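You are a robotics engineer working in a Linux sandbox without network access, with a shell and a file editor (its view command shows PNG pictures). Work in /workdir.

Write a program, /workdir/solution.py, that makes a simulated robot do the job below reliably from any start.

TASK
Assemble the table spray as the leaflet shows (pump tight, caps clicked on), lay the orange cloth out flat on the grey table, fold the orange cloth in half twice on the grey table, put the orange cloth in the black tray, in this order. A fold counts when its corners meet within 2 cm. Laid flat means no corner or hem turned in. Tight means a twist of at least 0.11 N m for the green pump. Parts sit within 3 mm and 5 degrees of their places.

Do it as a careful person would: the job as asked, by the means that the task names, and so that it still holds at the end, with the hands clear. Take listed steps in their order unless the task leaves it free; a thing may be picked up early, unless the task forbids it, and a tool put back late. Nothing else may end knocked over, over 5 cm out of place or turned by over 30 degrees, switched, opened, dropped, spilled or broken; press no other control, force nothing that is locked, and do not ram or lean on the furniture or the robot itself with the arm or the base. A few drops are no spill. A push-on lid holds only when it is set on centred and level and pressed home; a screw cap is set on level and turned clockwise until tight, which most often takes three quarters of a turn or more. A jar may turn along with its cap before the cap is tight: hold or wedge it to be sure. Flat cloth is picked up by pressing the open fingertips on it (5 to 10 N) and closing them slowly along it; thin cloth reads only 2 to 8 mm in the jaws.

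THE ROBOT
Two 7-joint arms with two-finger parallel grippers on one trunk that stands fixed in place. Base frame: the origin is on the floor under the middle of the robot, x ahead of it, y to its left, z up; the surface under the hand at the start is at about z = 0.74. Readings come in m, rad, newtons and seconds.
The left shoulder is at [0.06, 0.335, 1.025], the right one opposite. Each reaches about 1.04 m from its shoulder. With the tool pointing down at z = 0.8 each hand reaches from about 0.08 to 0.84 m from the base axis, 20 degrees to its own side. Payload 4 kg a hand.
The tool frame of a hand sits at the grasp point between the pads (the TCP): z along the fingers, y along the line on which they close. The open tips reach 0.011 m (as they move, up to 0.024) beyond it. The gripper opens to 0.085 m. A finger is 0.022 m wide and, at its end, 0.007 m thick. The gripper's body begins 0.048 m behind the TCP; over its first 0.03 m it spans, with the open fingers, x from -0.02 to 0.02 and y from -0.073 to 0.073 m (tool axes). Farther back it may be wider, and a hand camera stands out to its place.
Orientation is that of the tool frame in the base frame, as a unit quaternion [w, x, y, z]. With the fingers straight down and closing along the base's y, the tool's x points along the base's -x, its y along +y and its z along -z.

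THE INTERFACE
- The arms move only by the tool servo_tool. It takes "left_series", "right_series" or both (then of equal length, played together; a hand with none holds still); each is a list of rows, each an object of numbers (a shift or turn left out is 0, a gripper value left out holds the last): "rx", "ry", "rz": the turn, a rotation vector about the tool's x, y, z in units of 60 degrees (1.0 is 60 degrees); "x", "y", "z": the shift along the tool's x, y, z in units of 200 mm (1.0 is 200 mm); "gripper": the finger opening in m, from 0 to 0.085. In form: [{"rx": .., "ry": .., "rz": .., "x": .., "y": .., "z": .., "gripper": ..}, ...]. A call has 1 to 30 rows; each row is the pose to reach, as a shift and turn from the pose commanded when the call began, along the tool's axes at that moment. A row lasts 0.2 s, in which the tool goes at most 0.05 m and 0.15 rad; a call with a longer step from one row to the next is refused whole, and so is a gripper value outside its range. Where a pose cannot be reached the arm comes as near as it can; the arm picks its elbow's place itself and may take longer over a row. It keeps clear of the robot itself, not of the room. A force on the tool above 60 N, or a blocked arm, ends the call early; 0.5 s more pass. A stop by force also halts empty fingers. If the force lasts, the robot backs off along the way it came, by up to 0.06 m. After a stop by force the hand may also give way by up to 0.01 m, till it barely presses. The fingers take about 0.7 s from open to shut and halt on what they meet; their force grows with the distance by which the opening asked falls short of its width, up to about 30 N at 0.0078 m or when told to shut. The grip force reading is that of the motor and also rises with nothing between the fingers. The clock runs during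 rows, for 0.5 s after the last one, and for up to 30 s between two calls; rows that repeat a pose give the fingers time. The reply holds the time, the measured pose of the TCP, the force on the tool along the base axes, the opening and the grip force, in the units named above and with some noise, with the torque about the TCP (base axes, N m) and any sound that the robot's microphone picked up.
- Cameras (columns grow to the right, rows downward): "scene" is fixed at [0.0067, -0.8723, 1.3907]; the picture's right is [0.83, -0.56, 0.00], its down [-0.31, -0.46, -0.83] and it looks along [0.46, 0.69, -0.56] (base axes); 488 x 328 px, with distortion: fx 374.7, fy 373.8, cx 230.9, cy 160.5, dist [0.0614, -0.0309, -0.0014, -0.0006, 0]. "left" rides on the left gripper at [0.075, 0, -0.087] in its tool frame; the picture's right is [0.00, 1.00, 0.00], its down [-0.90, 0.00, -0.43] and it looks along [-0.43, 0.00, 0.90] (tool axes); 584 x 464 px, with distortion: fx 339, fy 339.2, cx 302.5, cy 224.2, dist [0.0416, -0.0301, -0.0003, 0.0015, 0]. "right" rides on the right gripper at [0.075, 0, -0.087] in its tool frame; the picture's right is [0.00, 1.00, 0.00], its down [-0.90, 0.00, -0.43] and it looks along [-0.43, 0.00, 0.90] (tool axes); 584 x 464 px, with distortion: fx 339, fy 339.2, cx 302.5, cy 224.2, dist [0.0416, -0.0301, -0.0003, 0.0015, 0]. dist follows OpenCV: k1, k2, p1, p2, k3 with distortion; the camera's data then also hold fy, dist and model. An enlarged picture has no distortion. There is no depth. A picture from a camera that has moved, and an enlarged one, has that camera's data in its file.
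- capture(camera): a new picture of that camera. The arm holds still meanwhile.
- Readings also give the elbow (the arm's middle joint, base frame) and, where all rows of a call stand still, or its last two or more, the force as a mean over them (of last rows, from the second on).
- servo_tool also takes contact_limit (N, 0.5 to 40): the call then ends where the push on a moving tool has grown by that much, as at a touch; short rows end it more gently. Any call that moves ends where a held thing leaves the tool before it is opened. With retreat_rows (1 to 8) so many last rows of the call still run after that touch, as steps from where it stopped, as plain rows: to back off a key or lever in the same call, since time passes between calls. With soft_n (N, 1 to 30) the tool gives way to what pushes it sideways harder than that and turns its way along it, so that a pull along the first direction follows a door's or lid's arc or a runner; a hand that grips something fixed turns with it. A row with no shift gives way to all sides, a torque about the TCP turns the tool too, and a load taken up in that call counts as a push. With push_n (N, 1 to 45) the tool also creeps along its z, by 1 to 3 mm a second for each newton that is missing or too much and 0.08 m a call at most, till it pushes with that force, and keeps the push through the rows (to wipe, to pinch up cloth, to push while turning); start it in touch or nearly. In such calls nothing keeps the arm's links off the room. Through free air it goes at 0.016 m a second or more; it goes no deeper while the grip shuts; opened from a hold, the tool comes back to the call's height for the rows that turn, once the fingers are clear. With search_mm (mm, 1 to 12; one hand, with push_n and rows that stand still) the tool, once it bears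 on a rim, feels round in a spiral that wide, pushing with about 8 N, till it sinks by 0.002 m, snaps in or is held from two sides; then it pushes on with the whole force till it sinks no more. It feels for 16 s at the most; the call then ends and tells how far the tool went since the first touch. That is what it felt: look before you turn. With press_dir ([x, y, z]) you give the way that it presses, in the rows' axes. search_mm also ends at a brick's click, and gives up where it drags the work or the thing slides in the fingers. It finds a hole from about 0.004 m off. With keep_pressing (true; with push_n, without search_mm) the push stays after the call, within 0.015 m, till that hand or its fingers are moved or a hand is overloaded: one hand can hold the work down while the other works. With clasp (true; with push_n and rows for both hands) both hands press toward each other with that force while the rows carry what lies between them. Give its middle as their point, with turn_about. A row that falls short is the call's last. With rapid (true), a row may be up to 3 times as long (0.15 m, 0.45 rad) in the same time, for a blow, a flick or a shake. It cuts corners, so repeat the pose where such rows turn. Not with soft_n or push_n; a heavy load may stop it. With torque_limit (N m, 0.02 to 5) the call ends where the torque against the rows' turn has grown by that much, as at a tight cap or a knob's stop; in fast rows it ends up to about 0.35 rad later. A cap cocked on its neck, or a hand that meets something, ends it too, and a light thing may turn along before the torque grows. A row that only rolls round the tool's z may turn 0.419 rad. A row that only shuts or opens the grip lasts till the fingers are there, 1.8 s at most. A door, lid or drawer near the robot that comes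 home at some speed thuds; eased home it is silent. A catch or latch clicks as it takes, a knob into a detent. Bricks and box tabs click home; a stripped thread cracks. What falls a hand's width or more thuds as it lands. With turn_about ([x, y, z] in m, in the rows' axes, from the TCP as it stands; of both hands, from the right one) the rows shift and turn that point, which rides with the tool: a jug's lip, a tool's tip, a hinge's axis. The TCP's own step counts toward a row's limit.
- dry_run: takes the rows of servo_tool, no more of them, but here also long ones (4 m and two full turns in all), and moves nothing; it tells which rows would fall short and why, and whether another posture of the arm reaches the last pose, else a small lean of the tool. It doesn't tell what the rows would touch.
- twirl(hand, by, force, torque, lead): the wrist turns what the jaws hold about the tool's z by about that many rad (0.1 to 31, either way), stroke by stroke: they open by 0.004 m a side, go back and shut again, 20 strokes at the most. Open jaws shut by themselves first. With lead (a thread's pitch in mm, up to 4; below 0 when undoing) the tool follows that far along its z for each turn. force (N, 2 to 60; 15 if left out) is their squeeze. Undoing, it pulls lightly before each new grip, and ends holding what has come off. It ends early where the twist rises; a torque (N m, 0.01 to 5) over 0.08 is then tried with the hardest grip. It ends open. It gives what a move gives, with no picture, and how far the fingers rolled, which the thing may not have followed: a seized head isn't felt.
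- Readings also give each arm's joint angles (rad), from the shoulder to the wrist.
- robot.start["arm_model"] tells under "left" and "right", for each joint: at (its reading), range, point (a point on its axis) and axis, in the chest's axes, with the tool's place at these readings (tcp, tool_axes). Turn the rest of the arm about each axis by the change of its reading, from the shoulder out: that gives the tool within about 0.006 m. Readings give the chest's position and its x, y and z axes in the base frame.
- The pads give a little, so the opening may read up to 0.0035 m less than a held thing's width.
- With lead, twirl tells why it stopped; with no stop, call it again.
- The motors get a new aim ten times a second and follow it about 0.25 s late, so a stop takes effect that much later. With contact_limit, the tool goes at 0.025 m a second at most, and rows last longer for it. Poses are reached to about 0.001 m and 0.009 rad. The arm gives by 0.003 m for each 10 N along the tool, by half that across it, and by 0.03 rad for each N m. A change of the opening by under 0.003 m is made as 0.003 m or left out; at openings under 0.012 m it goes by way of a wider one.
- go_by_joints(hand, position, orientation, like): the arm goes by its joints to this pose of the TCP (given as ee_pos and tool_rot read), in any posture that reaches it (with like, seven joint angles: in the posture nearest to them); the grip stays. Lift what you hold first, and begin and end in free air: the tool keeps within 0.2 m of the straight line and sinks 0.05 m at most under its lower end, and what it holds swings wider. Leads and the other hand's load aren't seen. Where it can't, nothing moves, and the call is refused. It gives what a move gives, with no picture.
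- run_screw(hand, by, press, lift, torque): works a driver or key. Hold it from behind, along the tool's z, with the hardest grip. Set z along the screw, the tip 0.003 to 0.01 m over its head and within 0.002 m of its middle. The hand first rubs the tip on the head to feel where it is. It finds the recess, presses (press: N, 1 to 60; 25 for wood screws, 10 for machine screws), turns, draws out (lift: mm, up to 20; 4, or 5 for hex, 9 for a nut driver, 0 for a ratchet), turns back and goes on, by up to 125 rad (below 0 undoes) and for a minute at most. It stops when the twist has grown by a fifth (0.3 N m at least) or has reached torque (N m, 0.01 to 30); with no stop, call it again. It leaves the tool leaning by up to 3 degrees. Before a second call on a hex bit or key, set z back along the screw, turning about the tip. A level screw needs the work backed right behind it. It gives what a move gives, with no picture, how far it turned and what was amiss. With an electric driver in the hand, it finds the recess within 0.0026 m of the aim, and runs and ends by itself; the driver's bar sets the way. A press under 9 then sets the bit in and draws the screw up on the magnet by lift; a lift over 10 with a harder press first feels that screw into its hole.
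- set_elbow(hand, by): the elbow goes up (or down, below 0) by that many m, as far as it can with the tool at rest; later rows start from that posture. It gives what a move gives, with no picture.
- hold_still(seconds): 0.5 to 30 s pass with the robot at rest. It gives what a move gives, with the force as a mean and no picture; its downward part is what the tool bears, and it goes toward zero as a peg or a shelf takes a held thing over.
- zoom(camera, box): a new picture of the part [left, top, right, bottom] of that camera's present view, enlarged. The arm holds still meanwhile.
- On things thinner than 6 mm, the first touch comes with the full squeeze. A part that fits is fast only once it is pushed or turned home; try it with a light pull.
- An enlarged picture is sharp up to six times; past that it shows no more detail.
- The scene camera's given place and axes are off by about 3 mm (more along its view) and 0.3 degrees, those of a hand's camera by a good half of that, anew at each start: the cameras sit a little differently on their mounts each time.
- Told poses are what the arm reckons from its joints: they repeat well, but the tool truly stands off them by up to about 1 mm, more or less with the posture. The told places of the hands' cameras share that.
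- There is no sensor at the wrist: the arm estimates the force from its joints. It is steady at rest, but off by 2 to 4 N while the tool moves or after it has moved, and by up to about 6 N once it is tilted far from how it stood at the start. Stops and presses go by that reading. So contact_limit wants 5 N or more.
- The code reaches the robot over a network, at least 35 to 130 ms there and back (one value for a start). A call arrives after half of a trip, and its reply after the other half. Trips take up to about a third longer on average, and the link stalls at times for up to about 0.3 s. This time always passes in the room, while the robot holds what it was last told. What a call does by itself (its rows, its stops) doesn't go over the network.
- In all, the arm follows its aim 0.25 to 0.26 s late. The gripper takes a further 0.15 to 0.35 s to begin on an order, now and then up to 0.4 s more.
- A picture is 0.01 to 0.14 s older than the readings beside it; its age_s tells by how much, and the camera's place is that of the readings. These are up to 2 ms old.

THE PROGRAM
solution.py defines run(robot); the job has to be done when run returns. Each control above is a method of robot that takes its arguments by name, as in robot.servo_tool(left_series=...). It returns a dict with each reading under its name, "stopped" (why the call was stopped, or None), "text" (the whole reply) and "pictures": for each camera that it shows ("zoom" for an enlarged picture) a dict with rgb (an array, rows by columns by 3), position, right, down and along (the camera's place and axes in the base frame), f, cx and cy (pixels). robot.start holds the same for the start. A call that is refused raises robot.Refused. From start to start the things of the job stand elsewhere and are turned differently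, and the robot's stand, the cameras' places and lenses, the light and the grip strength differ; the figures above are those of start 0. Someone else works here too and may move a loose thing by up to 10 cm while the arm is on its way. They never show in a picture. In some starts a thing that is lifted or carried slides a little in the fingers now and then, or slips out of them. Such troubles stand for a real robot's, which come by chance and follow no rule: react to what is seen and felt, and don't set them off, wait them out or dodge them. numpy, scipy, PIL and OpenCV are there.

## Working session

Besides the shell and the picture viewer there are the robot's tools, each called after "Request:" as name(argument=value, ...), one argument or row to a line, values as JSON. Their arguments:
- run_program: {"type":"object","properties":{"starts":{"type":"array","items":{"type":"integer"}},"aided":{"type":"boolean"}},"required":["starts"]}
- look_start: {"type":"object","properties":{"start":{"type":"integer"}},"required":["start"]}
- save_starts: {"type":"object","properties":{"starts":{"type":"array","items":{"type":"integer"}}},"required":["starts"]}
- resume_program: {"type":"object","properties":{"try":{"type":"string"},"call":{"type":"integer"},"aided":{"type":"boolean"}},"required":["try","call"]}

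Start 0 reads:
time_s: 0.0
left_ee_pos: [0.4357, 0.1471, 1.056]
left_tool_rot: [0.001, 0.0, 1.0, 0.0]
left_wrist_force: [0.0, 0.0, 0.0]
left_torque: [0.0, 0.0, 0.0]
left_opening: 0.0853
left_finger_force: 0.1
left_joint angles: [-0.017, 0.333, -0.656, 1.497, 0.204, 1.379, 2.492]
left_elbow: [0.1929, 0.3392, 1.424]
right_ee_pos: [0.4301, -0.1626, 1.122]
right_tool_rot: [0.0, 0.0, 1.0, 0.001]
right_wrist_force: [0.0, 0.0, 0.0]
right_torque: [0.0, 0.0, 0.0]
right_opening: 0.0853
right_finger_force: 0.1
right_joint angles: [-0.012, 0.269, -0.595, 1.349, 0.148, 1.567, 2.573]
right_elbow: [0.169, -0.3379, 1.4308]
chest position: [-0.0001, -0.0001, 1.0249]
chest axes: [[1.0, 0.0004, 0.0], [-0.0004, 1.0, 0.0], [0.0, 0.0, 1.0]]
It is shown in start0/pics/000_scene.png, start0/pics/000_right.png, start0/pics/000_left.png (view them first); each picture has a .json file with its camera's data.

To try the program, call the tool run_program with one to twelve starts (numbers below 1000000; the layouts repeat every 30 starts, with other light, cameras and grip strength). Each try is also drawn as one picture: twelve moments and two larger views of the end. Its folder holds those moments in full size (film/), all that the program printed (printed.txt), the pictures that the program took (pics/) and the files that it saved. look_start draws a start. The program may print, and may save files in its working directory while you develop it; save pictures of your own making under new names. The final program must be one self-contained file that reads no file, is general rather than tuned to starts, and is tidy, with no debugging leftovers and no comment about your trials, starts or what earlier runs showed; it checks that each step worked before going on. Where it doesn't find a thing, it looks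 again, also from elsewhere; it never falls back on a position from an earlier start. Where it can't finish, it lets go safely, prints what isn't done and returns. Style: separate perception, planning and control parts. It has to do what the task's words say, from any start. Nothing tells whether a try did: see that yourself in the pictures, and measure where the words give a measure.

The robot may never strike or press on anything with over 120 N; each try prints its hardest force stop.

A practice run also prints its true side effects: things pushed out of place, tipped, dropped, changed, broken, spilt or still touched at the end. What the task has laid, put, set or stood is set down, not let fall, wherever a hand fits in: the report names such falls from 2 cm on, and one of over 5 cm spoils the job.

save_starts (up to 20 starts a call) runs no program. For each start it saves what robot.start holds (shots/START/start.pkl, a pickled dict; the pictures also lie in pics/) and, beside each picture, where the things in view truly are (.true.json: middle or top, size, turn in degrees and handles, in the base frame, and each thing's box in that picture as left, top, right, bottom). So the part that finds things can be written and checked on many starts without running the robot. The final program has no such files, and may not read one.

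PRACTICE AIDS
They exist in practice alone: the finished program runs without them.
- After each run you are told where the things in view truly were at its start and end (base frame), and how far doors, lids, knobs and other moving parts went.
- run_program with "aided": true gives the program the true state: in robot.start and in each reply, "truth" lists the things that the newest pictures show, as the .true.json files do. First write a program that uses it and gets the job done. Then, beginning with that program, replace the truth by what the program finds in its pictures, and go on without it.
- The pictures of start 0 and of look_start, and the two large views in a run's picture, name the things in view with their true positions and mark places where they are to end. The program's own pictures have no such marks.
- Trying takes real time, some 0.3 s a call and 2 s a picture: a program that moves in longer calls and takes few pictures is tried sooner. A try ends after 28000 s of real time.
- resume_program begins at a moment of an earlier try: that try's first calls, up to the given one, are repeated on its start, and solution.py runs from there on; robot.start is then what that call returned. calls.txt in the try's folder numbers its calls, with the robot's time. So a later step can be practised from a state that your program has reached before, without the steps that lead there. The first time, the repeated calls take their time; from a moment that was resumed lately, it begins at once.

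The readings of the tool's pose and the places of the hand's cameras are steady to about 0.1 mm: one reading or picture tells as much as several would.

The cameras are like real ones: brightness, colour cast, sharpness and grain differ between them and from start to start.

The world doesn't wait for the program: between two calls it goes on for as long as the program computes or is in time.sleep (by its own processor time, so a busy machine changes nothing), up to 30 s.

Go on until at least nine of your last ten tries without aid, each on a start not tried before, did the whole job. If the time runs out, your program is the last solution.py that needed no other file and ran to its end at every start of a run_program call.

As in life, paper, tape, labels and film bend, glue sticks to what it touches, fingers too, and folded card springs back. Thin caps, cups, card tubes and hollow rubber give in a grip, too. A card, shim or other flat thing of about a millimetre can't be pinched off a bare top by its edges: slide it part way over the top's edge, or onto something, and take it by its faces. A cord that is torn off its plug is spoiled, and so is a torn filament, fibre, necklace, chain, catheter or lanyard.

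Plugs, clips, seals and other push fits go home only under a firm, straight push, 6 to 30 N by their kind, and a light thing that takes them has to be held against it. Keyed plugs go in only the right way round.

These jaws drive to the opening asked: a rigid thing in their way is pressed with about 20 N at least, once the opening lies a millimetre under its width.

```bash
cd /workdir; ls -laR . | head -50; nproc; free -g; python3 -c "import numpy, scipy, cv2, PIL, sys; print(sys.version, numpy.__version__, scipy.__version__, cv2.__version__, PIL.__version__)"; pip list 2>/dev/null
```

```text
.:
total 16
drwxr-xr-x  4 agent agent 4096 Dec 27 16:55 .
drwxr-xr-x 22 root  root  4096 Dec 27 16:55 ..
drwxr-xr-x  2 agent agent 4096 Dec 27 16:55 pics
drwxr-xr-x  3 agent agent 4096 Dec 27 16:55 start0

./pics:
total 8
drwxr-xr-x 2 agent agent 4096 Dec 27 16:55 .
drwxr-xr-x 4 agent agent 4096 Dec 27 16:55 ..

./start0:
total 12
drwxr-xr-x 3 agent agent 4096 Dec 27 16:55 .
drwxr-xr-x 4 agent agent 4096 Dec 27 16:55 ..
drwxr-xr-x 2 agent agent 4096 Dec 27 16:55 pics

./start0/pics:
total 892
drwxr-xr-x 2 agent agent   4096 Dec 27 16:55 .
drwxr-xr-x 3 agent agent   4096 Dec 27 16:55 ..
-rw-r--r-- 1 agent agent    272 Jan  1  1970 000_left.json
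-rw-r--r-- 1 agent agent 332918 Jan  1  1970 000_left.png
-rw-r--r-- 1 agent agent    273 Jan  1  1970 000_right.json
-rw-r--r-- 1 agent agent 339216 Jan  1  1970 000_right.png
-rw-r--r-- 1 agent agent    278 Jan  1  1970 000_scene.json
-rw-r--r-- 1 agent agent 215743 Jan  1  1970 000_scene.png
2
               total        used        free      shared  buff/cache   available
Mem:               3           0           3           0           0           3
Swap:              0           0           0
3.13.15 (main, Aug  5 2026, 12:25:43) [GCC 15.3.0] 2.3.5 1.16.1 4.12.0 12.3.0
```

View /workdir/start0/pics/000_scene.png

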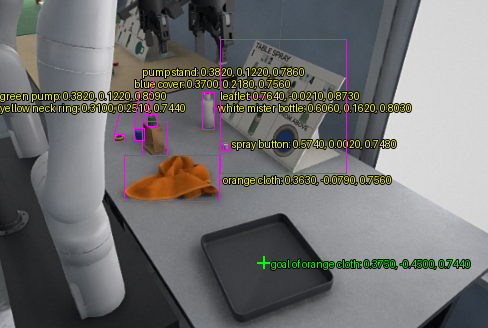

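View /workdir/start0/pics/000_right.png

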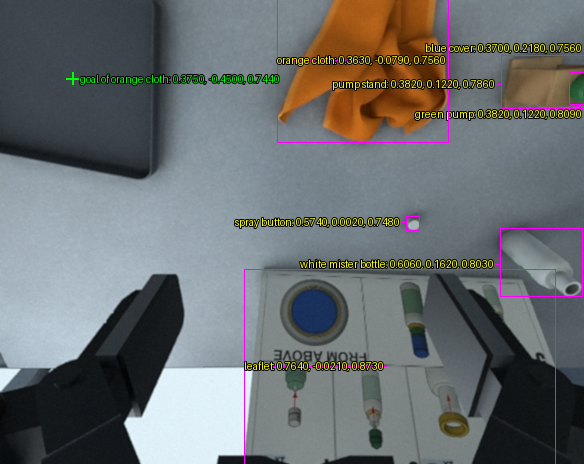

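View /workdir/start0/pics/000_left.png

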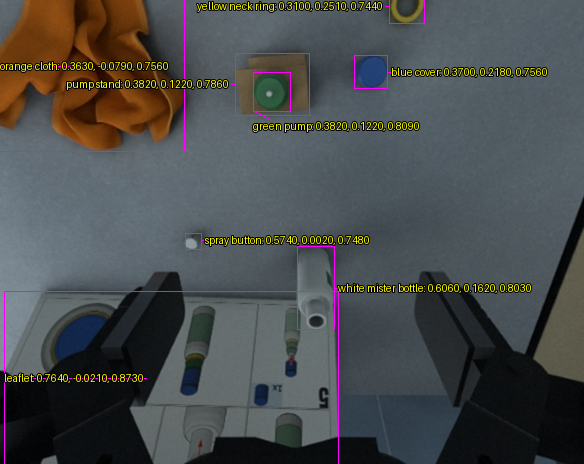

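Request:
save_starts(
  starts=[0,1,2,3,4,5,6,7,8,9,10,11,12,13,14,15,16,17,18,19],
)

```text
shots/0: start.pkl, pics/000_scene.true.json, pics/000_right.true.json, pics/000_left.true.json
shots/1: start.pkl, pics/000_scene.true.json, pics/000_right.true.json, pics/000_left.true.json
shots/2: start.pkl, pics/000_scene.true.json, pics/000_right.true.json, pics/000_left.true.json
shots/3: start.pkl, pics/000_scene.true.json, pics/000_right.true.json, pics/000_left.true.json
shots/4: start.pkl, pics/000_scene.true.json, pics/000_right.true.json, pics/000_left.true.json
shots/5: start.pkl, pics/000_scene.true.json, pics/000_right.true.json, pics/000_left.true.json
shots/6: start.pkl, pics/000_scene.true.json, pics/000_right.true.json, pics/000_left.true.json
shots/7: start.pkl, pics/000_scene.true.json, pics/000_right.true.json, pics/000_left.true.json
shots/8: start.pkl, pics/000_scene.true.json, pics/000_right.true.json, pics/000_left.true.json
shots/9: start.pkl, pics/000_scene.true.json, pics/000_right.true.json, pics/000_left.true.json
shots/10: start.pkl, pics/000_scene.true.json, pics/000_right.true.json, pics/000_left.true.json
shots/11: start.pkl, pics/000_scene.true.json, pics/000_right.true.json, pics/000_left.true.json
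shots/12: start.pkl, pics/000_scene.true.json, pics/000_right.true.json, pics/000_left.true.json
shots/13: start.pkl, pics/000_scene.true.json, pics/000_right.true.json, pics/000_left.true.json
shots/14: start.pkl, pics/000_scene.true.json, pics/000_right.true.json, pics/000_left.true.json
shots/15: start.pkl, pics/000_scene.true.json, pics/000_right.true.json, pics/000_left.true.json
shots/16: start.pkl, pics/000_scene.true.json, pics/000_right.true.json, pics/000_left.true.json
shots/17: start.pkl, pics/000_scene.true.json, pics/000_right.true.json, pics/000_left.true.json
shots/18: start.pkl, pics/000_scene.true.json, pics/000_right.true.json, pics/000_left.true.json
shots/19: start.pkl, pics/000_scene.true.json, pics/000_right.true.json, pics/000_left.true.json
```

```bash
cd /workdir; cat start0/pics/*.json; ls -R shots | head -30; ls pics | head
```

```text
{"position": [0.3601, 0.1462, 1.1431], "right": [-0.0003, 1.0, 0.0004], "down": [0.902, 0.0001, 0.4318], "along": [0.4318, 0.0005, -0.902], "f": 339.0, "cx": 302.5, "cy": 224.2, "fy": 339.2, "dist": [0.0416, -0.0301, -0.0003, 0.0015, 0], "model": "radial", "age_s": 0.036}{"position": [0.3555, -0.1638, 1.2104], "right": [0.0014, 1.0, 0.0017], "down": [0.9024, -0.002, 0.4308], "along": [0.4308, 0.001, -0.9024], "f": 339.0, "cx": 302.5, "cy": 224.2, "fy": 339.2, "dist": [0.0416, -0.0301, -0.0003, 0.0015, 0], "model": "radial", "age_s": 0.039}{"position": [0.0067, -0.8723, 1.3907], "right": [0.8307, -0.5567, 0.0], "down": [-0.3102, -0.463, -0.8303], "along": [0.4622, 0.6898, -0.5573], "f": 374.7, "cx": 230.9, "cy": 160.5, "fy": 373.8, "dist": [0.0614, -0.0309, -0.0014, -0.0006, 0], "model": "radial", "age_s": 0.039}shots:
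0
1
10
11
12
13
14
15
16
17
18
19
2
3
4
5
6
7
8
9

shots/0:
pics
start.pkl

shots/0/pics:
000_left.json
000_left.png
000_left.true.json
```

Request:
save_starts(
  starts=[20,21,22,23,24,25,26,27,28,29],
)

```text
shots/20: start.pkl, pics/000_scene.true.json, pics/000_right.true.json, pics/000_left.true.json
shots/21: start.pkl, pics/000_scene.true.json, pics/000_right.true.json, pics/000_left.true.json
shots/22: start.pkl, pics/000_scene.true.json, pics/000_right.true.json, pics/000_left.true.json
shots/23: start.pkl, pics/000_scene.true.json, pics/000_right.true.json, pics/000_left.true.json
shots/24: start.pkl, pics/000_scene.true.json, pics/000_right.true.json, pics/000_left.true.json
shots/25: start.pkl, pics/000_scene.true.json, pics/000_right.true.json, pics/000_left.true.json
shots/26: start.pkl, pics/000_scene.true.json, pics/000_right.true.json, pics/000_left.true.json
shots/27: start.pkl, pics/000_scene.true.json, pics/000_right.true.json, pics/000_left.true.json
shots/28: start.pkl, pics/000_scene.true.json, pics/000_right.true.json, pics/000_left.true.json
shots/29: start.pkl, pics/000_scene.true.json, pics/000_right.true.json, pics/000_left.true.json
```

```bash
cd /workdir; cat shots/0/pics/000_scene.true.json; echo; cat shots/0/pics/000_left.true.json; python3 -c "
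import pickle
d=pickle.load(open('shots/0/start.pkl','rb'))
for k,v in d.items():
    if k=='pictures':
        for c,p in v.items(): print(c,{a:(b.shape if hasattr(b,'shape') and b.size>10 else b) for a,b in p.items()})
    else: print(k,v)
"
```

```text
{"time_s": 0.0, "things": [{"name": "white mister bottle", "centre": [0.606, 0.162, 0.803], "size": [0.042, 0.042, 0.127], "yaw": 129.0, "tilt": 0, "foot_top_z": [0.74, 0.867], "box": [202, 92, 214, 129]}, {"name": "yellow neck ring", "centre": [0.31, 0.251, 0.744], "size": [0.032, 0.032, 0.009], "yaw": -175.0, "tilt": 0, "foot_top_z": [0.74, 0.749], "box": [114, 134, 124, 141]}, {"name": "green pump", "centre": [0.382, 0.122, 0.809], "size": [0.029, 0.029, 0.118], "yaw": -86.0, "tilt": 0, "foot_top_z": [0.75, 0.868], "box": [147, 114, 157, 126]}, {"name": "spray button", "centre": [0.574, 0.002, 0.748], "size": [0.016, 0.016, 0.017], "yaw": -99.0, "tilt": 0, "foot_top_z": [0.74, 0.757], "box": [223, 143, 228, 150]}, {"name": "blue cover", "centre": [0.37, 0.218, 0.756], "size": [0.029, 0.029, 0.033], "yaw": -163.0, "tilt": 0, "foot_top_z": [0.74, 0.773], "box": [134, 128, 144, 140]}, {"name": "orange cloth", "centre": [0.363, -0.079, 0.756], "corners": [[0.216, -0.059, 0.75], [0.425, -0.191, 0.753], [0.446, -0.025, 0.745], [0.396, 0.018, 0.75]], "top_z": 0.787, "own_corners": [[0.446, -0.025, 0.745], [0.416, -0.119, 0.743], [0.431, -0.186, 0.744], [0.214, -0.052, 0.76]], "lies_open": 0.33, "box": [124, 155, 219, 201]}, {"name": "grey table", "top": [0.53, -0.11, 0.74], "size": [1.2, 0.68], "yaw": -90.0}, {"name": "cloth tray", "top": [0.375, -0.45, 0.744], "size": [0.214, 0.214], "yaw": -102.0}, {"name": "pump stand", "centre": [0.382, 0.122, 0.786], "size": [0.06, 0.056, 0.092], "yaw": -86.0, "tilt": 0, "foot_top_z":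 [0.74, 0.832], "box": [142, 121, 167, 155]}, {"name": "leaflet", "centre": [0.764, -0.021, 0.873], "size": [0.42, 0.193, 0.265], "yaw": -92.0, "tilt": 0, "foot_top_z": [0.74, 1.005], "box": [220, 39, 346, 173]}]}
{"time_s": 0.0, "things": [{"name": "white mister bottle", "centre": [0.606, 0.162, 0.803], "size": [0.042, 0.042, 0.127], "yaw": 129.0, "tilt": 0, "foot_top_z": [0.74, 0.867], "box": [297, 246, 334, 329]}, {"name": "yellow neck ring", "centre": [0.31, 0.251, 0.744], "size": [0.032, 0.032, 0.009], "yaw": -175.0, "tilt": 0, "foot_top_z": [0.74, 0.749], "box": [389, -16, 424, 23]}, {"name": "green pump", "centre": [0.382, 0.122, 0.809], "size": [0.029, 0.029, 0.118], "yaw": -86.0, "tilt": 0, "foot_top_z": [0.75, 0.868], "box": [253, 72, 290, 111]}, {"name": "spray button", "centre": [0.574, 0.002, 0.748], "size": [0.016, 0.016, 0.017], "yaw": -99.0, "tilt": 0, "foot_top_z": [0.74, 0.757], "box": [185, 233, 201, 249]}, {"name": "blue cover", "centre": [0.37, 0.218, 0.756], "size": [0.029, 0.029, 0.033], "yaw": -163.0, "tilt": 0, "foot_top_z": [0.74, 0.773], "box": [354, 55, 387, 88]}, {"name": "orange cloth", "centre": [0.363, -0.079, 0.756], "corners": [[0.216, -0.059, 0.75], [0.425, -0.191, 0.753], [0.446, -0.025, 0.745], [0.396, 0.018, 0.75]], "top_z": 0.787, "own_corners": [[0.446, -0.025, 0.745], [0.416, -0.119, 0.743], [0.431, -0.186, 0.744], [0.214, -0.052, 0.76]], "lies_open": 0.33, "box": [-5, -20, 184, 151]}, {"name": "grey table", "top": [0.53, -0.11, 0.74], "size": [1.2, 0.68], "yaw": -90.0}, {"name": "cloth tray", "top": [0.375, -0.45, 0.744], "size": [0.214, 0.214], "yaw": -102.0}, {"name": "pump stand", "centre": [0.382, 0.122, 0.786], "size": [0.06, 0.056, 0.092], "yaw": -86.0, "tilt": 0, "foot_top_z": [0.74, 0.832], "box": [235, 53, 309, 115]}, {"name":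 "leaflet", "centre": [0.764, -0.021, 0.873], "size": [0.42, 0.193, 0.265], "yaw": -92.0, "tilt": 0, "foot_top_z": [0.74, 1.005], "box": [4, 291, 338, 468]}]}stopped None
text time_s: 0.0
left_ee_pos: [0.4357, 0.1471, 1.056]
left_tool_rot: [0.001, 0.0, 1.0, 0.0]
left_wrist_force: [0.0, 0.0, 0.0]
left_torque: [0.0, 0.0, 0.0]
left_opening: 0.0853
left_finger_force: 0.1
left_joint angles: [-0.017, 0.333, -0.656, 1.497, 0.204, 1.379, 2.492]
left_elbow: [0.1929, 0.3392, 1.424]
right_ee_pos: [0.4301, -0.1626, 1.122]
right_tool_rot: [0.0, 0.0, 1.0, 0.001]
right_wrist_force: [0.0, 0.0, 0.0]
right_torque: [0.0, 0.0, 0.0]
right_opening: 0.0853
right_finger_force: 0.1
right_joint angles: [-0.012, 0.269, -0.595, 1.349, 0.148, 1.567, 2.573]
right_elbow: [0.169, -0.3379, 1.4308]
chest position: [-0.0001, -0.0001, 1.0249]
chest axes: [[1.0, 0.0004, 0.0], [-0.0004, 1.0, 0.0], [0.0, 0.0, 1.0]]
time_s 0.0
left_ee_pos [0.4357, 0.1471, 1.056]
left_tool_rot [0.001, 0.0, 1.0, 0.0]
left_wrist_force [0.0, 0.0, 0.0]
left_torque [0.0, 0.0, 0.0]
left_opening 0.0853
left_finger_force 0.1
left_joint angles [-0.017, 0.333, -0.656, 1.497, 0.204, 1.379, 2.492]
left_elbow [0.1929, 0.3392, 1.424]
right_ee_pos [0.4301, -0.1626, 1.122]
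right_tool_rot [0.0, 0.0, 1.0, 0.001]
right_wrist_force [0.0, 0.0, 0.0]
right_torque [0.0, 0.0, 0.0]
right_opening 0.0853
right_finger_force 0.1
right_joint angles [-0.012, 0.269, -0.595, 1.349, 0.148, 1.567, 2.573]
right_elbow [0.169, -0.3379, 1.4308]
chest position [-0.0001, -0.0001, 1.0249]
chest axes [[1.0, 0.0004, 0.0], [-0.0004, 1.0, 0.0], [0.0, 0.0, 1.0]]
scene {'position': array([ 0.0067, -0.8723,  1.3907]), 'right': array([ 0.8307, -0.5567,  0.    ]), 'down': array([-0.3102, -0.463 , -0.8303]), 'along': array([ 0.4622,  0.6898, -0.5573]), 'f': 374.7, 'cx': 230.9, 'cy': 160.5, 'fy': 373.8, 'dist': array([ 0.0614, -0.0309, -0.0014, -0.0006,  0.    ]), 'model': 'radial', 'age_s': 0.039, 'rgb': (328, 488, 3)}
right {'position': array([ 0.3555, -0.1638,  1.2104]), 'right': array([0.0014, 1.    , 0.0017]), 'down': array([ 0.9024, -0.002 ,  0.4308]), 'along': array([ 0.4308,  0.001 , -0.9024]), 'f': 339.0, 'cx': 302.5, 'cy': 224.2, 'fy': 339.2, 'dist': array([ 0.0416, -0.0301, -0.0003,  0.0015,  0.    ]), 'model': 'radial', 'age_s': 0.039, 'rgb': (464, 584, 3)}
left {'position': array([0.3601, 0.1462, 1.1431]), 'right': array([-3.e-04,  1.e+00,  4.e-04]), 'down': array([9.020e-01, 1.000e-04, 4.318e-01]), 'along': array([ 4.318e-01,  5.000e-04, -9.020e-01]), 'f': 339.0, 'cx': 302.5, 'cy': 224.2, 'fy': 339.2, 'dist': array([ 0.0416, -0.0301, -0.0003,  0.0015,  0.    ]), 'model': 'radial', 'age_s': 0.036, 'rgb': (464, 584, 3)}
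arm_model {'left': {'at': [-0.01833, 0.33266, -0.65572, 1.49784, 0.20473, 1.37951, 2.49146], 'range': [[-3.05433, 3.05433], [-2.19911, 2.19911], [-3.05433, 3.05433], [0.03491, 2.53073], [-3.05433, 3.05433], [-2.04204, 2.04204], [-3.05433, 3.05433]], 'point': [[0.06, 0.33, -0.1284], [0.0599, 0.3354, 0.0], [0.1285, 0.343, 0.1988], [0.1936, 0.3391, 0.399], [0.353, 0.2102, 0.3608], [0.4357, 0.1472, 0.3407], [0.4358, 0.147, 0.1733]], 'axis': [[0.0, 0.0, -1.0], [-0.0182, 0.9998, 0.0], [0.3265, 0.006, 0.9452], [0.5617, 0.803, -0.1991], [0.7819, -0.5939, -0.1892], [0.6049, 0.7963, 0.0005], [0.001, -0.0001, -1.0]], 'slides': [False, False, False, False, False, False, False], 'tcp': [0.4359, 0.147, 0.0312], 'tool_axes': [[-1.0, -0.0004, -0.001], [-0.0004, 1.0, -0.0001], [0.001, -0.0001, -1.0]]}, 'right': {'at': [-0.01187, 0.2693, -0.59551, 1.34862, 0.1487, 1.56765, 2.57314], 'range': [[-3.05433, 3.05433], [-2.19911, 2.19911], [-3.05433, 3.05433], [0.03491, 2.53073], [-3.05433, 3.05433], [-2.04204, 2.04204], [-3.05433, 3.05433]], 'point': [[0.06, -0.33, -0.1284], [0.0599, -0.3354, 0.0], [0.1158, -0.3424, 0.2028], [0.1684, -0.3378, 0.4066], [0.3408, -0.2204, 0.407], [0.4301, -0.1634, 0.4068], [0.43, -0.163, 0.2393]], 'axis': [[0.0, 0.0, 1.0], [0.0118, 0.9999, 0.0], [-0.266, 0.0031, -0.964], [-0.531, 0.8341, 0.1492], [-0.8434, -0.5373, 0.0023], [-0.5373, 0.8434, 0.0011], [-0.0001, -0.0014, 1.0]], 'slides': [False, False, False, False, False, False, False], 'tcp': [0.43, -0.1628, 0.0973], 'tool_axes': [[-1.0, 0.0012, -0.0001], [0.0012, 1.0, 0.0014], [0.0001, 0.0014, -1.0]]}}
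```

```bash
cd /workdir; mkdir -p v tools; cat > tools/sheet.py <<'E'
import sys, numpy as np, cv2
def sheet(files, out, cols=3, scale=1.0, labels=None):
    ims=[cv2.imread(f) if isinstance(f,str) else f for f in files]
    ims=[cv2.resize(i,None,fx=scale,fy=scale,interpolation=cv2.INTER_AREA if scale<1 else cv2.INTER_CUBIC) for i in ims]
    h=max(i.shape[0] for i in ims); w=max(i.shape[1] for i in ims)
    rows=(len(ims)+cols-1)//cols
    S=np.zeros((rows*h,cols*w,3),np.uint8)
    for k,i in enumerate(ims):
        r,c=divmod(k,cols); S[r*h:r*h+i.shape[0],c*w:c*w+i.shape[1]]=i
        lab=labels[k] if labels else (files[k].replace('/pics','')[-28:] if isinstance(files[k],str) else str(k))
        cv2.putText(S,lab,(c*w+3,r*h+14),0,0.45,(0,255,255),1)
    cv2.imwrite(out,S)
if __name__=='__main__':
    sheet(sys.argv[4:],sys.argv[1],int(sys.argv[2]),float(sys.argv[3]))
E
python3 tools/sheet.py v/a.png 4 1 $(for i in $(seq 0 15); do echo shots/$i/pics/000_scene.png; done)
python3 tools/sheet.py v/b.png 4 1 $(for i in $(seq 16 29); do echo shots/$i/pics/000_scene.png; done)
python3 - <<'E'
import json
for s in range(30):
    T={}
    for c in ['scene','left','right']:
        for t in json.load(open(f'shots/{s}/pics/000_{c}.true.json'))['things']: T[t['name']]=t
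    print('--',s)
    print('  '+'; '.join(f"{n}: {t.get('centre',t.get('top'))} {t.get('size',t.get('lies_open'))} {t.get('yaw','')}"+(f" tilt{t['tilt']}" if t.get('tilt') else '') for n,t in T.items()))
E
```

```text
-- 0
  white mister bottle: [0.606, 0.162, 0.803] [0.042, 0.042, 0.127] 129.0; yellow neck ring: [0.31, 0.251, 0.744] [0.032, 0.032, 0.009] -175.0; green pump: [0.382, 0.122, 0.809] [0.029, 0.029, 0.118] -86.0; spray button: [0.574, 0.002, 0.748] [0.016, 0.016, 0.017] -99.0; blue cover: [0.37, 0.218, 0.756] [0.029, 0.029, 0.033] -163.0; orange cloth: [0.363, -0.079, 0.756] 0.33 ; grey table: [0.53, -0.11, 0.74] [1.2, 0.68] -90.0; cloth tray: [0.375, -0.45, 0.744] [0.214, 0.214] -102.0; pump stand: [0.382, 0.122, 0.786] [0.06, 0.056, 0.092] -86.0; leaflet: [0.764, -0.021, 0.873] [0.42, 0.193, 0.265] -92.0
-- 1
  white mister bottle: [0.492, 0.312, 0.803] [0.042, 0.042, 0.127] 27.0; yellow neck ring: [0.496, 0.222, 0.744] [0.032, 0.032, 0.009] -32.0; green pump: [0.676, 0.231, 0.809] [0.029, 0.029, 0.118] -87.0; spray button: [0.618, 0.135, 0.748] [0.016, 0.016, 0.017] 144.0; blue cover: [0.412, 0.104, 0.756] [0.029, 0.029, 0.033] 83.0; orange cloth: [0.561, -0.037, 0.756] 0.33 ; grey table: [0.63, -0.01, 0.74] [1.2, 0.68] -90.0; cloth tray: [0.555, -0.313, 0.744] [0.214, 0.214] -68.0; pump stand: [0.676, 0.231, 0.786] [0.06, 0.056, 0.092] -87.0; black tray: [0.555, -0.313, 0.755] [0.22, 0.22, 0.03] -68.0; leaflet: [0.854, 0.16, 0.873] [0.42, 0.193, 0.265] -88.0
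-- 2
  white mister bottle: [0.548, 0.137, 0.803] [0.042, 0.042, 0.127] 159.0; yellow neck ring: [0.536, 0.333, 0.744] [0.032, 0.032, 0.009] -175.0; green pump: [0.47, 0.229, 0.809] [0.029, 0.029, 0.118] -73.0; spray button: [0.363, 0.277, 0.748] [0.016, 0.016, 0.017] 31.0; blue cover: [0.33, 0.325, 0.756] [0.029, 0.029, 0.033] -176.0; orange cloth: [0.437, -0.051, 0.756] 0.32 ; grey table: [0.58, -0.01, 0.74] [1.2, 0.68] -90.0; cloth tray: [0.466, -0.356, 0.744] [0.214, 0.214] -109.0; pump stand: [0.47, 0.229, 0.786] [0.06, 0.056, 0.092] -73.0; leaflet: [0.772, 0.13, 0.873] [0.42, 0.193, 0.265] -99.0
-- 3
  white mister bottle: [0.367, 0.284, 0.803] [0.042, 0.042, 0.127] -67.0; yellow neck ring: [0.313, 0.147, 0.744] [0.032, 0.032, 0.009] 90.0; green pump: [0.508, 0.28, 0.809] [0.029, 0.029, 0.118] -93.0; spray button: [0.467, 0.029, 0.748] [0.016, 0.016, 0.017] 136.0; blue cover: [0.441, 0.196, 0.756] [0.029, 0.029, 0.033] -66.0; orange cloth: [0.429, -0.045, 0.755] 0.39 ; grey table: [0.53, -0.06, 0.74] [1.2, 0.68] -90.0; cloth tray: [0.359, -0.364, 0.744] [0.214, 0.214] -127.0; pump stand: [0.508, 0.28, 0.786] [0.06, 0.056, 0.092] -93.0; leaflet: [0.744, -0.027, 0.873] [0.42, 0.193, 0.265] -92.0; black tray: [0.359, -0.364, 0.755] [0.22, 0.22, 0.03] -127.0
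-- 4
  white mister bottle: [0.509, 0.048, 0.803] [0.042, 0.042, 0.127] 71.0; yellow neck ring: [0.338, 0.059, 0.744] [0.032, 0.032, 0.009] 95.0; green pump: [0.689, 0.087, 0.809] [0.029, 0.029, 0.118] -125.0; spray button: [0.453, 0.113, 0.748] [0.016, 0.016, 0.017] -53.0; blue cover: [0.415, 0.203, 0.756] [0.029, 0.029, 0.033] -94.0; orange cloth: [0.531, -0.12, 0.757] 0.34 ; grey table: [0.63, -0.11, 0.74] [1.2, 0.68] -90.0; cloth tray: [0.487, -0.404, 0.744] [0.214, 0.214] -106.0; pump stand: [0.689, 0.087, 0.786] [0.06, 0.056, 0.092] -125.0; black tray: [0.487, -0.404, 0.755] [0.22, 0.22, 0.03] -106.0
-- 5
  white mister bottle: [0.331, 0.276, 0.803] [0.042, 0.042, 0.127] -165.0; yellow neck ring: [0.538, 0.285, 0.744] [0.032, 0.032, 0.009] 64.0; green pump: [0.487, 0.423, 0.809] [0.029, 0.029, 0.118] -70.0; spray button: [0.424, 0.252, 0.748] [0.016, 0.016, 0.017] -69.0; blue cover: [0.471, 0.302, 0.756] [0.029, 0.029, 0.033] -109.0; orange cloth: [0.363, 0.054, 0.757] 0.29 ; grey table: [0.53, 0.09, 0.74] [1.2, 0.68] -90.0; cloth tray: [0.442, -0.28, 0.744] [0.214, 0.214] -110.0; pump stand: [0.487, 0.423, 0.786] [0.06, 0.056, 0.092] -70.0
-- 6
  white mister bottle: [0.586, 0.31, 0.803] [0.042, 0.042, 0.127] -48.0; yellow neck ring: [0.293, 0.21, 0.744] [0.032, 0.032, 0.009] 6.0; green pump: [0.377, 0.262, 0.809] [0.029, 0.029, 0.118] -62.0; spray button: [0.503, 0.218, 0.748] [0.016, 0.016, 0.017] -129.0; blue cover: [0.362, 0.364, 0.756] [0.029, 0.029, 0.033] 56.0; orange cloth: [0.41, 0.094, 0.759] 0.24 ; grey table: [0.53, 0.04, 0.74] [1.2, 0.68] -90.0; cloth tray: [0.376, -0.266, 0.744] [0.214, 0.214] -106.0; pump stand: [0.377, 0.262, 0.786] [0.06, 0.056, 0.092] -62.0; black tray: [0.376, -0.266, 0.755] [0.22, 0.22, 0.03] -106.0
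-- 7
  white mister bottle: [0.444, 0.197, 0.803] [0.042, 0.042, 0.127] 16.0; yellow neck ring: [0.486, 0.47, 0.744] [0.032, 0.032, 0.009] 68.0; green pump: [0.585, 0.415, 0.809] [0.029, 0.029, 0.118] -91.0; spray button: [0.543, 0.313, 0.748] [0.016, 0.016, 0.017] 119.0; blue cover: [0.345, 0.45, 0.756] [0.029, 0.029, 0.033] -150.0; orange cloth: [0.458, 0.057, 0.755] 0.38 ; grey table: [0.58, 0.09, 0.74] [1.2, 0.68] -90.0; cloth tray: [0.413, -0.227, 0.744] [0.214, 0.214] -103.0; pump stand: [0.585, 0.415, 0.786] [0.06, 0.056, 0.092] -91.0; black tray: [0.413, -0.227, 0.755] [0.22, 0.22, 0.03] -103.0
-- 8
  white mister bottle: [0.552, 0.056, 0.803] [0.042, 0.042, 0.127] -22.0; yellow neck ring: [0.624, 0.118, 0.744] [0.032, 0.032, 0.009] -15.0; green pump: [0.659, 0.189, 0.809] [0.029, 0.029, 0.118] -98.0; spray button: [0.486, 0.246, 0.748] [0.016, 0.016, 0.017] -52.0; blue cover: [0.487, 0.067, 0.756] [0.029, 0.029, 0.033] -76.0; orange cloth: [0.57, -0.155, 0.755] 0.37 ; grey table: [0.68, -0.11, 0.74] [1.2, 0.68] -90.0; cloth tray: [0.613, -0.478, 0.744] [0.214, 0.214] -104.0; pump stand: [0.659, 0.189, 0.786] [0.06, 0.056, 0.092] -98.0; black tray: [0.613, -0.478, 0.755] [0.22, 0.22, 0.03] -104.0
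-- 9
  white mister bottle: [0.428, 0.433, 0.803] [0.042, 0.042, 0.127] -87.0; yellow neck ring: [0.509, 0.262, 0.744] [0.032, 0.032, 0.009] -78.0; green pump: [0.345, 0.331, 0.809] [0.029, 0.029, 0.118] -62.0; spray button: [0.393, 0.5, 0.748] [0.016, 0.016, 0.017] -83.0; blue cover: [0.293, 0.241, 0.756] [0.029, 0.029, 0.033] 45.0; orange cloth: [0.374, 0.047, 0.755] 0.36 ; grey table: [0.53, 0.09, 0.74] [1.2, 0.68] -90.0; cloth tray: [0.44, -0.273, 0.744] [0.214, 0.214] -126.0; pump stand: [0.345, 0.331, 0.786] [0.06, 0.056, 0.092] -62.0
-- 10
  white mister bottle: [0.308, 0.217, 0.803] [0.042, 0.042, 0.127] 14.0; yellow neck ring: [0.463, 0.138, 0.744] [0.032, 0.032, 0.009] -99.0; green pump: [0.494, 0.286, 0.809] [0.029, 0.029, 0.118] -88.0; spray button: [0.478, 0.05, 0.748] [0.016, 0.016, 0.017] 63.0; blue cover: [0.569, 0.031, 0.756] [0.029, 0.029, 0.033] 135.0; orange cloth: [0.452, -0.092, 0.76] 0.27 ; grey table: [0.58, -0.06, 0.74] [1.2, 0.68] -90.0; cloth tray: [0.548, -0.379, 0.744] [0.214, 0.214] -125.0; pump stand: [0.494, 0.286, 0.786] [0.06, 0.056, 0.092] -88.0; black tray: [0.548, -0.379, 0.755] [0.22, 0.22, 0.03] -125.0
-- 11
  white mister bottle: [0.303, 0.207, 0.803] [0.042, 0.042, 0.127] -87.0; yellow neck ring: [0.419, 0.309, 0.744] [0.032, 0.032, 0.009] -49.0; green pump: [0.552, 0.384, 0.809] [0.029, 0.029, 0.118] -113.0; spray button: [0.348, 0.444, 0.748] [0.016, 0.016, 0.017] -79.0; blue cover: [0.568, 0.217, 0.756] [0.029, 0.029, 0.033] -85.0; orange cloth: [0.485, 0.09, 0.758] 0.31 ; grey table: [0.58, 0.09, 0.74] [1.2, 0.68] -90.0; cloth tray: [0.388, -0.236, 0.744] [0.214, 0.214] -78.0; pump stand: [0.552, 0.384, 0.786] [0.06, 0.056, 0.092] -113.0; black tray: [0.388, -0.236, 0.755] [0.22, 0.22, 0.03] -78.0
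-- 12
  white mister bottle: [0.477, 0.346, 0.803] [0.042, 0.042, 0.127] 151.0; yellow neck ring: [0.474, 0.426, 0.744] [0.032, 0.032, 0.009] -2.0; green pump: [0.713, 0.402, 0.809] [0.029, 0.029, 0.118] -74.0; spray button: [0.553, 0.462, 0.748] [0.016, 0.016, 0.017] -132.0; blue cover: [0.556, 0.256, 0.756] [0.029, 0.029, 0.033] -129.0; orange cloth: [0.525, 0.131, 0.755] 0.36 ; grey table: [0.68, 0.09, 0.74] [1.2, 0.68] -90.0; cloth tray: [0.542, -0.263, 0.744] [0.214, 0.214] -85.0; pump stand: [0.713, 0.402, 0.786] [0.06, 0.056, 0.092] -74.0
-- 13
  white mister bottle: [0.424, 0.259, 0.803] [0.042, 0.042, 0.127] -6.0; yellow neck ring: [0.473, 0.333, 0.744] [0.032, 0.032, 0.009] 42.0; green pump: [0.35, 0.341, 0.809] [0.029, 0.029, 0.118] -121.0; spray button: [0.631, 0.387, 0.748] [0.016, 0.016, 0.017] 74.0; blue cover: [0.535, 0.168, 0.756] [0.029, 0.029, 0.033] -140.0; orange cloth: [0.406, 0.005, 0.755] 0.39 ; grey table: [0.53, 0.04, 0.74] [1.2, 0.68] -90.0; cloth tray: [0.334, -0.278, 0.744] [0.214, 0.214] -98.0; pump stand: [0.35, 0.341, 0.786] [0.06, 0.056, 0.092] -121.0; leaflet: [0.708, 0.115, 0.873] [0.42, 0.193, 0.265] -86.0; black tray: [0.334, -0.278, 0.755] [0.22, 0.22, 0.03] -98.0
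-- 14
  white mister bottle: [0.559, 0.239, 0.803] [0.042, 0.042, 0.127] -135.0; yellow neck ring: [0.537, 0.167, 0.744] [0.032, 0.032, 0.009] 40.0; green pump: [0.678, 0.253, 0.809] [0.029, 0.029, 0.118] -119.0; spray button: [0.395, 0.238, 0.748] [0.016, 0.016, 0.017] -135.0; blue cover: [0.535, 0.415, 0.756] [0.029, 0.029, 0.033] 168.0; orange cloth: [0.557, -0.037, 0.76] 0.24 ; grey table: [0.63, -0.01, 0.74] [1.2, 0.68] -90.0; cloth tray: [0.467, -0.305, 0.744] [0.214, 0.214] -92.0; pump stand: [0.678, 0.253, 0.786] [0.06, 0.056, 0.092] -119.0; black tray: [0.467, -0.305, 0.755] [0.22, 0.22, 0.03] -92.0; leaflet: [0.773, -0.043, 0.873] [0.42, 0.193, 0.265] -72.0
-- 15
  white mister bottle: [0.591, 0.24, 0.803] [0.042, 0.042, 0.127] 8.0; yellow neck ring: [0.54, 0.304, 0.744] [0.032, 0.032, 0.009] 42.0; green pump: [0.401, 0.363, 0.809] [0.029, 0.029, 0.118] -106.0; spray button: [0.337, 0.205, 0.748] [0.016, 0.016, 0.017] 50.0; blue cover: [0.463, 0.174, 0.756] [0.029, 0.029, 0.033] -170.0; orange cloth: [0.512, -0.001, 0.754] 0.43 ; grey table: [0.58, 0.04, 0.74] [1.2, 0.68] -90.0; cloth tray: [0.534, -0.299, 0.744] [0.214, 0.214] -58.0; pump stand: [0.401, 0.363, 0.786] [0.06, 0.056, 0.092] -106.0; black tray: [0.534, -0.299, 0.755] [0.22, 0.22, 0.03] -58.0; leaflet: [0.801, 0.202, 0.873] [0.42, 0.193, 0.265] -92.0
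-- 16
  white mister bottle: [0.338, 0.276, 0.803] [0.042, 0.042, 0.127] -94.0; yellow neck ring: [0.519, 0.211, 0.744] [0.032, 0.032, 0.009] -73.0; green pump: [0.473, 0.384, 0.809] [0.029, 0.029, 0.118] -87.0; spray button: [0.547, 0.344, 0.748] [0.016, 0.016, 0.017] -6.0; blue cover: [0.317, 0.21, 0.756] [0.029, 0.029, 0.033] 73.0; orange cloth: [0.485, 0.003, 0.756] 0.36 ; grey table: [0.58, 0.04, 0.74] [1.2, 0.68] -90.0; cloth tray: [0.454, -0.258, 0.744] [0.214, 0.214] -83.0; pump stand: [0.473, 0.384, 0.786] [0.06, 0.056, 0.092] -87.0; black tray: [0.454, -0.258, 0.755] [0.22, 0.22, 0.03] -83.0; leaflet: [0.738, -0.013, 0.873] [0.42, 0.193, 0.265] -93.0
-- 17
  white mister bottle: [0.414, 0.291, 0.803] [0.042, 0.042, 0.127] 20.0; yellow neck ring: [0.526, 0.138, 0.744] [0.032, 0.032, 0.009] 42.0; green pump: [0.638, 0.218, 0.809] [0.029, 0.029, 0.118] -85.0; spray button: [0.502, 0.187, 0.748] [0.016, 0.016, 0.017] -162.0; blue cover: [0.426, 0.147, 0.756] [0.029, 0.029, 0.033] -146.0; orange cloth: [0.529, -0.031, 0.758] 0.35 ; grey table: [0.68, -0.01, 0.74] [1.2, 0.68] -90.0; cloth tray: [0.625, -0.297, 0.744] [0.214, 0.214] -75.0; pump stand: [0.638, 0.218, 0.786] [0.06, 0.056, 0.092] -85.0
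-- 18
  white mister bottle: [0.59, 0.06, 0.803] [0.042, 0.042, 0.127] 36.0; yellow neck ring: [0.605, 0.162, 0.744] [0.032, 0.032, 0.009] 18.0; green pump: [0.498, 0.167, 0.809] [0.029, 0.029, 0.118] -75.0; spray button: [0.436, 0.093, 0.748] [0.016, 0.016, 0.017] 27.0; blue cover: [0.37, 0.317, 0.756] [0.029, 0.029, 0.033] -146.0; orange cloth: [0.463, -0.086, 0.757] 0.34 ; grey table: [0.58, -0.06, 0.74] [1.2, 0.68] -90.0; cloth tray: [0.506, -0.43, 0.744] [0.214, 0.214] -99.0; pump stand: [0.498, 0.167, 0.786] [0.06, 0.056, 0.092] -75.0; leaflet: [0.748, 0.088, 0.873] [0.42, 0.193, 0.265] -88.0
-- 19
  white mister bottle: [0.416, 0.03, 0.803] [0.042, 0.042, 0.127] -121.0; yellow neck ring: [0.572, 0.126, 0.744] [0.032, 0.032, 0.009] -164.0; green pump: [0.622, 0.286, 0.809] [0.029, 0.029, 0.118] -127.0; spray button: [0.55, 0.207, 0.748] [0.016, 0.016, 0.017] 137.0; blue cover: [0.552, 0.048, 0.756] [0.029, 0.029, 0.033] 46.0; orange cloth: [0.595, -0.095, 0.757] 0.34 ; cloth tray: [0.547, -0.396, 0.744] [0.214, 0.214] -76.0; pump stand: [0.622, 0.286, 0.786] [0.06, 0.056, 0.092] -127.0; black tray: [0.547, -0.396, 0.755] [0.22, 0.22, 0.03] -76.0
-- 20
  white mister bottle: [0.533, 0.333, 0.803] [0.042, 0.042, 0.127] 91.0; yellow neck ring: [0.457, 0.137, 0.744] [0.032, 0.032, 0.009] 54.0; green pump: [0.651, 0.195, 0.809] [0.029, 0.029, 0.118] -109.0; blue cover: [0.575, 0.154, 0.756] [0.029, 0.029, 0.033] 48.0; orange cloth: [0.554, -0.005, 0.755] 0.34 ; grey table: [0.63, -0.01, 0.74] [1.2, 0.68] -90.0; cloth tray: [0.422, -0.316, 0.744] [0.214, 0.214] -91.0; pump stand: [0.651, 0.195, 0.786] [0.06, 0.056, 0.092] -109.0; black tray: [0.422, -0.316, 0.755] [0.22, 0.22, 0.03] -91.0
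-- 21
  white mister bottle: [0.523, 0.468, 0.803] [0.042, 0.042, 0.127] 118.0; yellow neck ring: [0.378, 0.338, 0.744] [0.032, 0.032, 0.009] 48.0; green pump: [0.635, 0.325, 0.809] [0.029, 0.029, 0.118] -77.0; spray button: [0.489, 0.396, 0.748] [0.016, 0.016, 0.017] -68.0; blue cover: [0.505, 0.178, 0.756] [0.029, 0.029, 0.033] 88.0; orange cloth: [0.626, 0.089, 0.757] 0.31 ; grey table: [0.68, 0.09, 0.74] [1.2, 0.68] -90.0; cloth tray: [0.559, -0.244, 0.744] [0.214, 0.214] -102.0; pump stand: [0.635, 0.325, 0.786] [0.06, 0.056, 0.092] -77.0
-- 22
  white mister bottle: [0.337, 0.378, 0.803] [0.042, 0.042, 0.127] -138.0; yellow neck ring: [0.609, 0.231, 0.744] [0.032, 0.032, 0.009] -56.0; green pump: [0.641, 0.37, 0.809] [0.029, 0.029, 0.118] -85.0; spray button: [0.521, 0.3, 0.748] [0.016, 0.016, 0.017] 56.0; blue cover: [0.492, 0.449, 0.756] [0.029, 0.029, 0.033] 52.0; orange cloth: [0.455, 0.097, 0.756] 0.34 ; grey table: [0.63, 0.09, 0.74] [1.2, 0.68] -90.0; cloth tray: [0.473, -0.237, 0.744] [0.214, 0.214] -97.0; pump stand: [0.641, 0.37, 0.786] [0.06, 0.056, 0.092] -85.0
-- 23
  white mister bottle: [0.472, 0.23, 0.803] [0.042, 0.042, 0.127] 112.0; yellow neck ring: [0.296, 0.327, 0.744] [0.032, 0.032, 0.009] 121.0; green pump: [0.424, 0.36, 0.809] [0.029, 0.029, 0.118] -126.0; spray button: [0.358, 0.216, 0.748] [0.016, 0.016, 0.017] 150.0; blue cover: [0.507, 0.166, 0.756] [0.029, 0.029, 0.033] 162.0; orange cloth: [0.375, 0.019, 0.756] 0.31 ; grey table: [0.53, 0.04, 0.74] [1.2, 0.68] -90.0; cloth tray: [0.331, -0.236, 0.744] [0.214, 0.214] -103.0; pump stand: [0.424, 0.36, 0.786] [0.06, 0.056, 0.092] -126.0; black tray: [0.331, -0.236, 0.755] [0.22, 0.22, 0.03] -103.0; leaflet: [0.668, 0.068, 0.873] [0.42, 0.193, 0.265] -85.0
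-- 24
  white mister bottle: [0.588, 0.283, 0.803] [0.042, 0.042, 0.127] 89.0; yellow neck ring: [0.57, 0.19, 0.744] [0.032, 0.032, 0.009] 117.0; green pump: [0.501, 0.346, 0.809] [0.029, 0.029, 0.118] -88.0; spray button: [0.405, 0.207, 0.748] [0.016, 0.016, 0.017] -127.0; blue cover: [0.35, 0.273, 0.756] [0.029, 0.029, 0.033] 40.0; orange cloth: [0.444, -0.05, 0.756] 0.4 ; grey table: [0.58, -0.01, 0.74] [1.2, 0.68] -90.0; cloth tray: [0.478, -0.355, 0.744] [0.214, 0.214] -112.0; pump stand: [0.501, 0.346, 0.786] [0.06, 0.056, 0.092] -88.0; leaflet: [0.771, 0.051, 0.873] [0.42, 0.193, 0.265] -97.0; black tray: [0.478, -0.355, 0.755] [0.22, 0.22, 0.03] -112.0
-- 25
  white mister bottle: [0.474, 0.353, 0.803] [0.042, 0.042, 0.127] 29.0; yellow neck ring: [0.69, 0.329, 0.744] [0.032, 0.032, 0.009] 149.0; green pump: [0.717, 0.233, 0.809] [0.029, 0.029, 0.118] -118.0; spray button: [0.625, 0.137, 0.748] [0.016, 0.016, 0.017] -24.0; blue cover: [0.604, 0.271, 0.756] [0.029, 0.029, 0.033] -128.0; orange cloth: [0.607, 0.002, 0.758] 0.31 ; grey table: [0.73, 0.04, 0.74] [1.2, 0.68] -90.0; cloth tray: [0.618, -0.324, 0.744] [0.214, 0.214] -97.0
-- 26
  white mister bottle: [0.532, 0.126, 0.803] [0.042, 0.042, 0.127] -5.0; yellow neck ring: [0.59, 0.307, 0.744] [0.032, 0.032, 0.009] 35.0; green pump: [0.633, 0.167, 0.809] [0.029, 0.029, 0.118] -53.0; spray button: [0.488, 0.045, 0.748] [0.016, 0.016, 0.017] -125.0; blue cover: [0.387, 0.076, 0.756] [0.029, 0.029, 0.033] -161.0; orange cloth: [0.487, -0.069, 0.755] 0.39 ; grey table: [0.63, -0.11, 0.74] [1.2, 0.68] -90.0; cloth tray: [0.444, -0.453, 0.744] [0.214, 0.214] -73.0; pump stand: [0.633, 0.167, 0.786] [0.06, 0.056, 0.092] -53.0; black tray: [0.444, -0.453, 0.755] [0.22, 0.22, 0.03] -73.0
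-- 27
  white mister bottle: [0.39, 0.115, 0.803] [0.042, 0.042, 0.127] 171.0; yellow neck ring: [0.312, 0.258, 0.744] [0.032, 0.032, 0.009] -153.0; green pump: [0.384, 0.205, 0.809] [0.029, 0.029, 0.118] -100.0; spray button: [0.352, 0.057, 0.748] [0.016, 0.016, 0.017] -67.0; blue cover: [0.458, 0.084, 0.756] [0.029, 0.029, 0.033] 93.0; orange cloth: [0.376, -0.148, 0.756] 0.33 ; grey table: [0.53, -0.11, 0.74] [1.2, 0.68] -90.0; cloth tray: [0.387, -0.397, 0.744] [0.214, 0.214] -94.0; pump stand: [0.384, 0.205, 0.786] [0.06, 0.056, 0.092] -100.0; leaflet: [0.727, 0.088, 0.873] [0.42, 0.193, 0.265] -98.0; black tray: [0.387, -0.397, 0.755] [0.22, 0.22, 0.03] -94.0
-- 28
  white mister bottle: [0.43, 0.339, 0.803] [0.042, 0.042, 0.127] -80.0; yellow neck ring: [0.603, 0.096, 0.744] [0.032, 0.032, 0.009] -40.0; green pump: [0.608, 0.205, 0.809] [0.029, 0.029, 0.118] -119.0; spray button: [0.697, 0.067, 0.748] [0.016, 0.016, 0.017] 25.0; blue cover: [0.447, 0.223, 0.756] [0.029, 0.029, 0.033] -11.0; orange cloth: [0.612, -0.09, 0.756] 0.36 ; grey table: [0.73, -0.06, 0.74] [1.2, 0.68] -90.0; cloth tray: [0.684, -0.362, 0.744] [0.214, 0.214] -69.0; pump stand: [0.608, 0.205, 0.786] [0.06, 0.056, 0.092] -119.0; black tray: [0.684, -0.362, 0.755] [0.22, 0.22, 0.03] -69.0
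-- 29
  white mister bottle: [0.327, 0.251, 0.803] [0.042, 0.042, 0.127] 3.0; yellow neck ring: [0.331, 0.149, 0.744] [0.032, 0.032, 0.009] -4.0; green pump: [0.486, 0.201, 0.809] [0.029, 0.029, 0.118] -73.0; spray button: [0.354, 0.079, 0.748] [0.016, 0.016, 0.017] -20.0; blue cover: [0.553, 0.341, 0.756] [0.029, 0.029, 0.033] 93.0; orange cloth: [0.481, -0.003, 0.758] 0.26 ; grey table: [0.63, -0.06, 0.74] [1.2, 0.68] -90.0; cloth tray: [0.461, -0.349, 0.744] [0.214, 0.214] -69.0; pump stand: [0.486, 0.201, 0.786] [0.06, 0.056, 0.092] -73.0; black tray: [0.461, -0.349, 0.755] [0.22, 0.22, 0.03] -69.0; leaflet: [0.84, -0.099, 0.873] [0.42, 0.193, 0.265] -90.0
```

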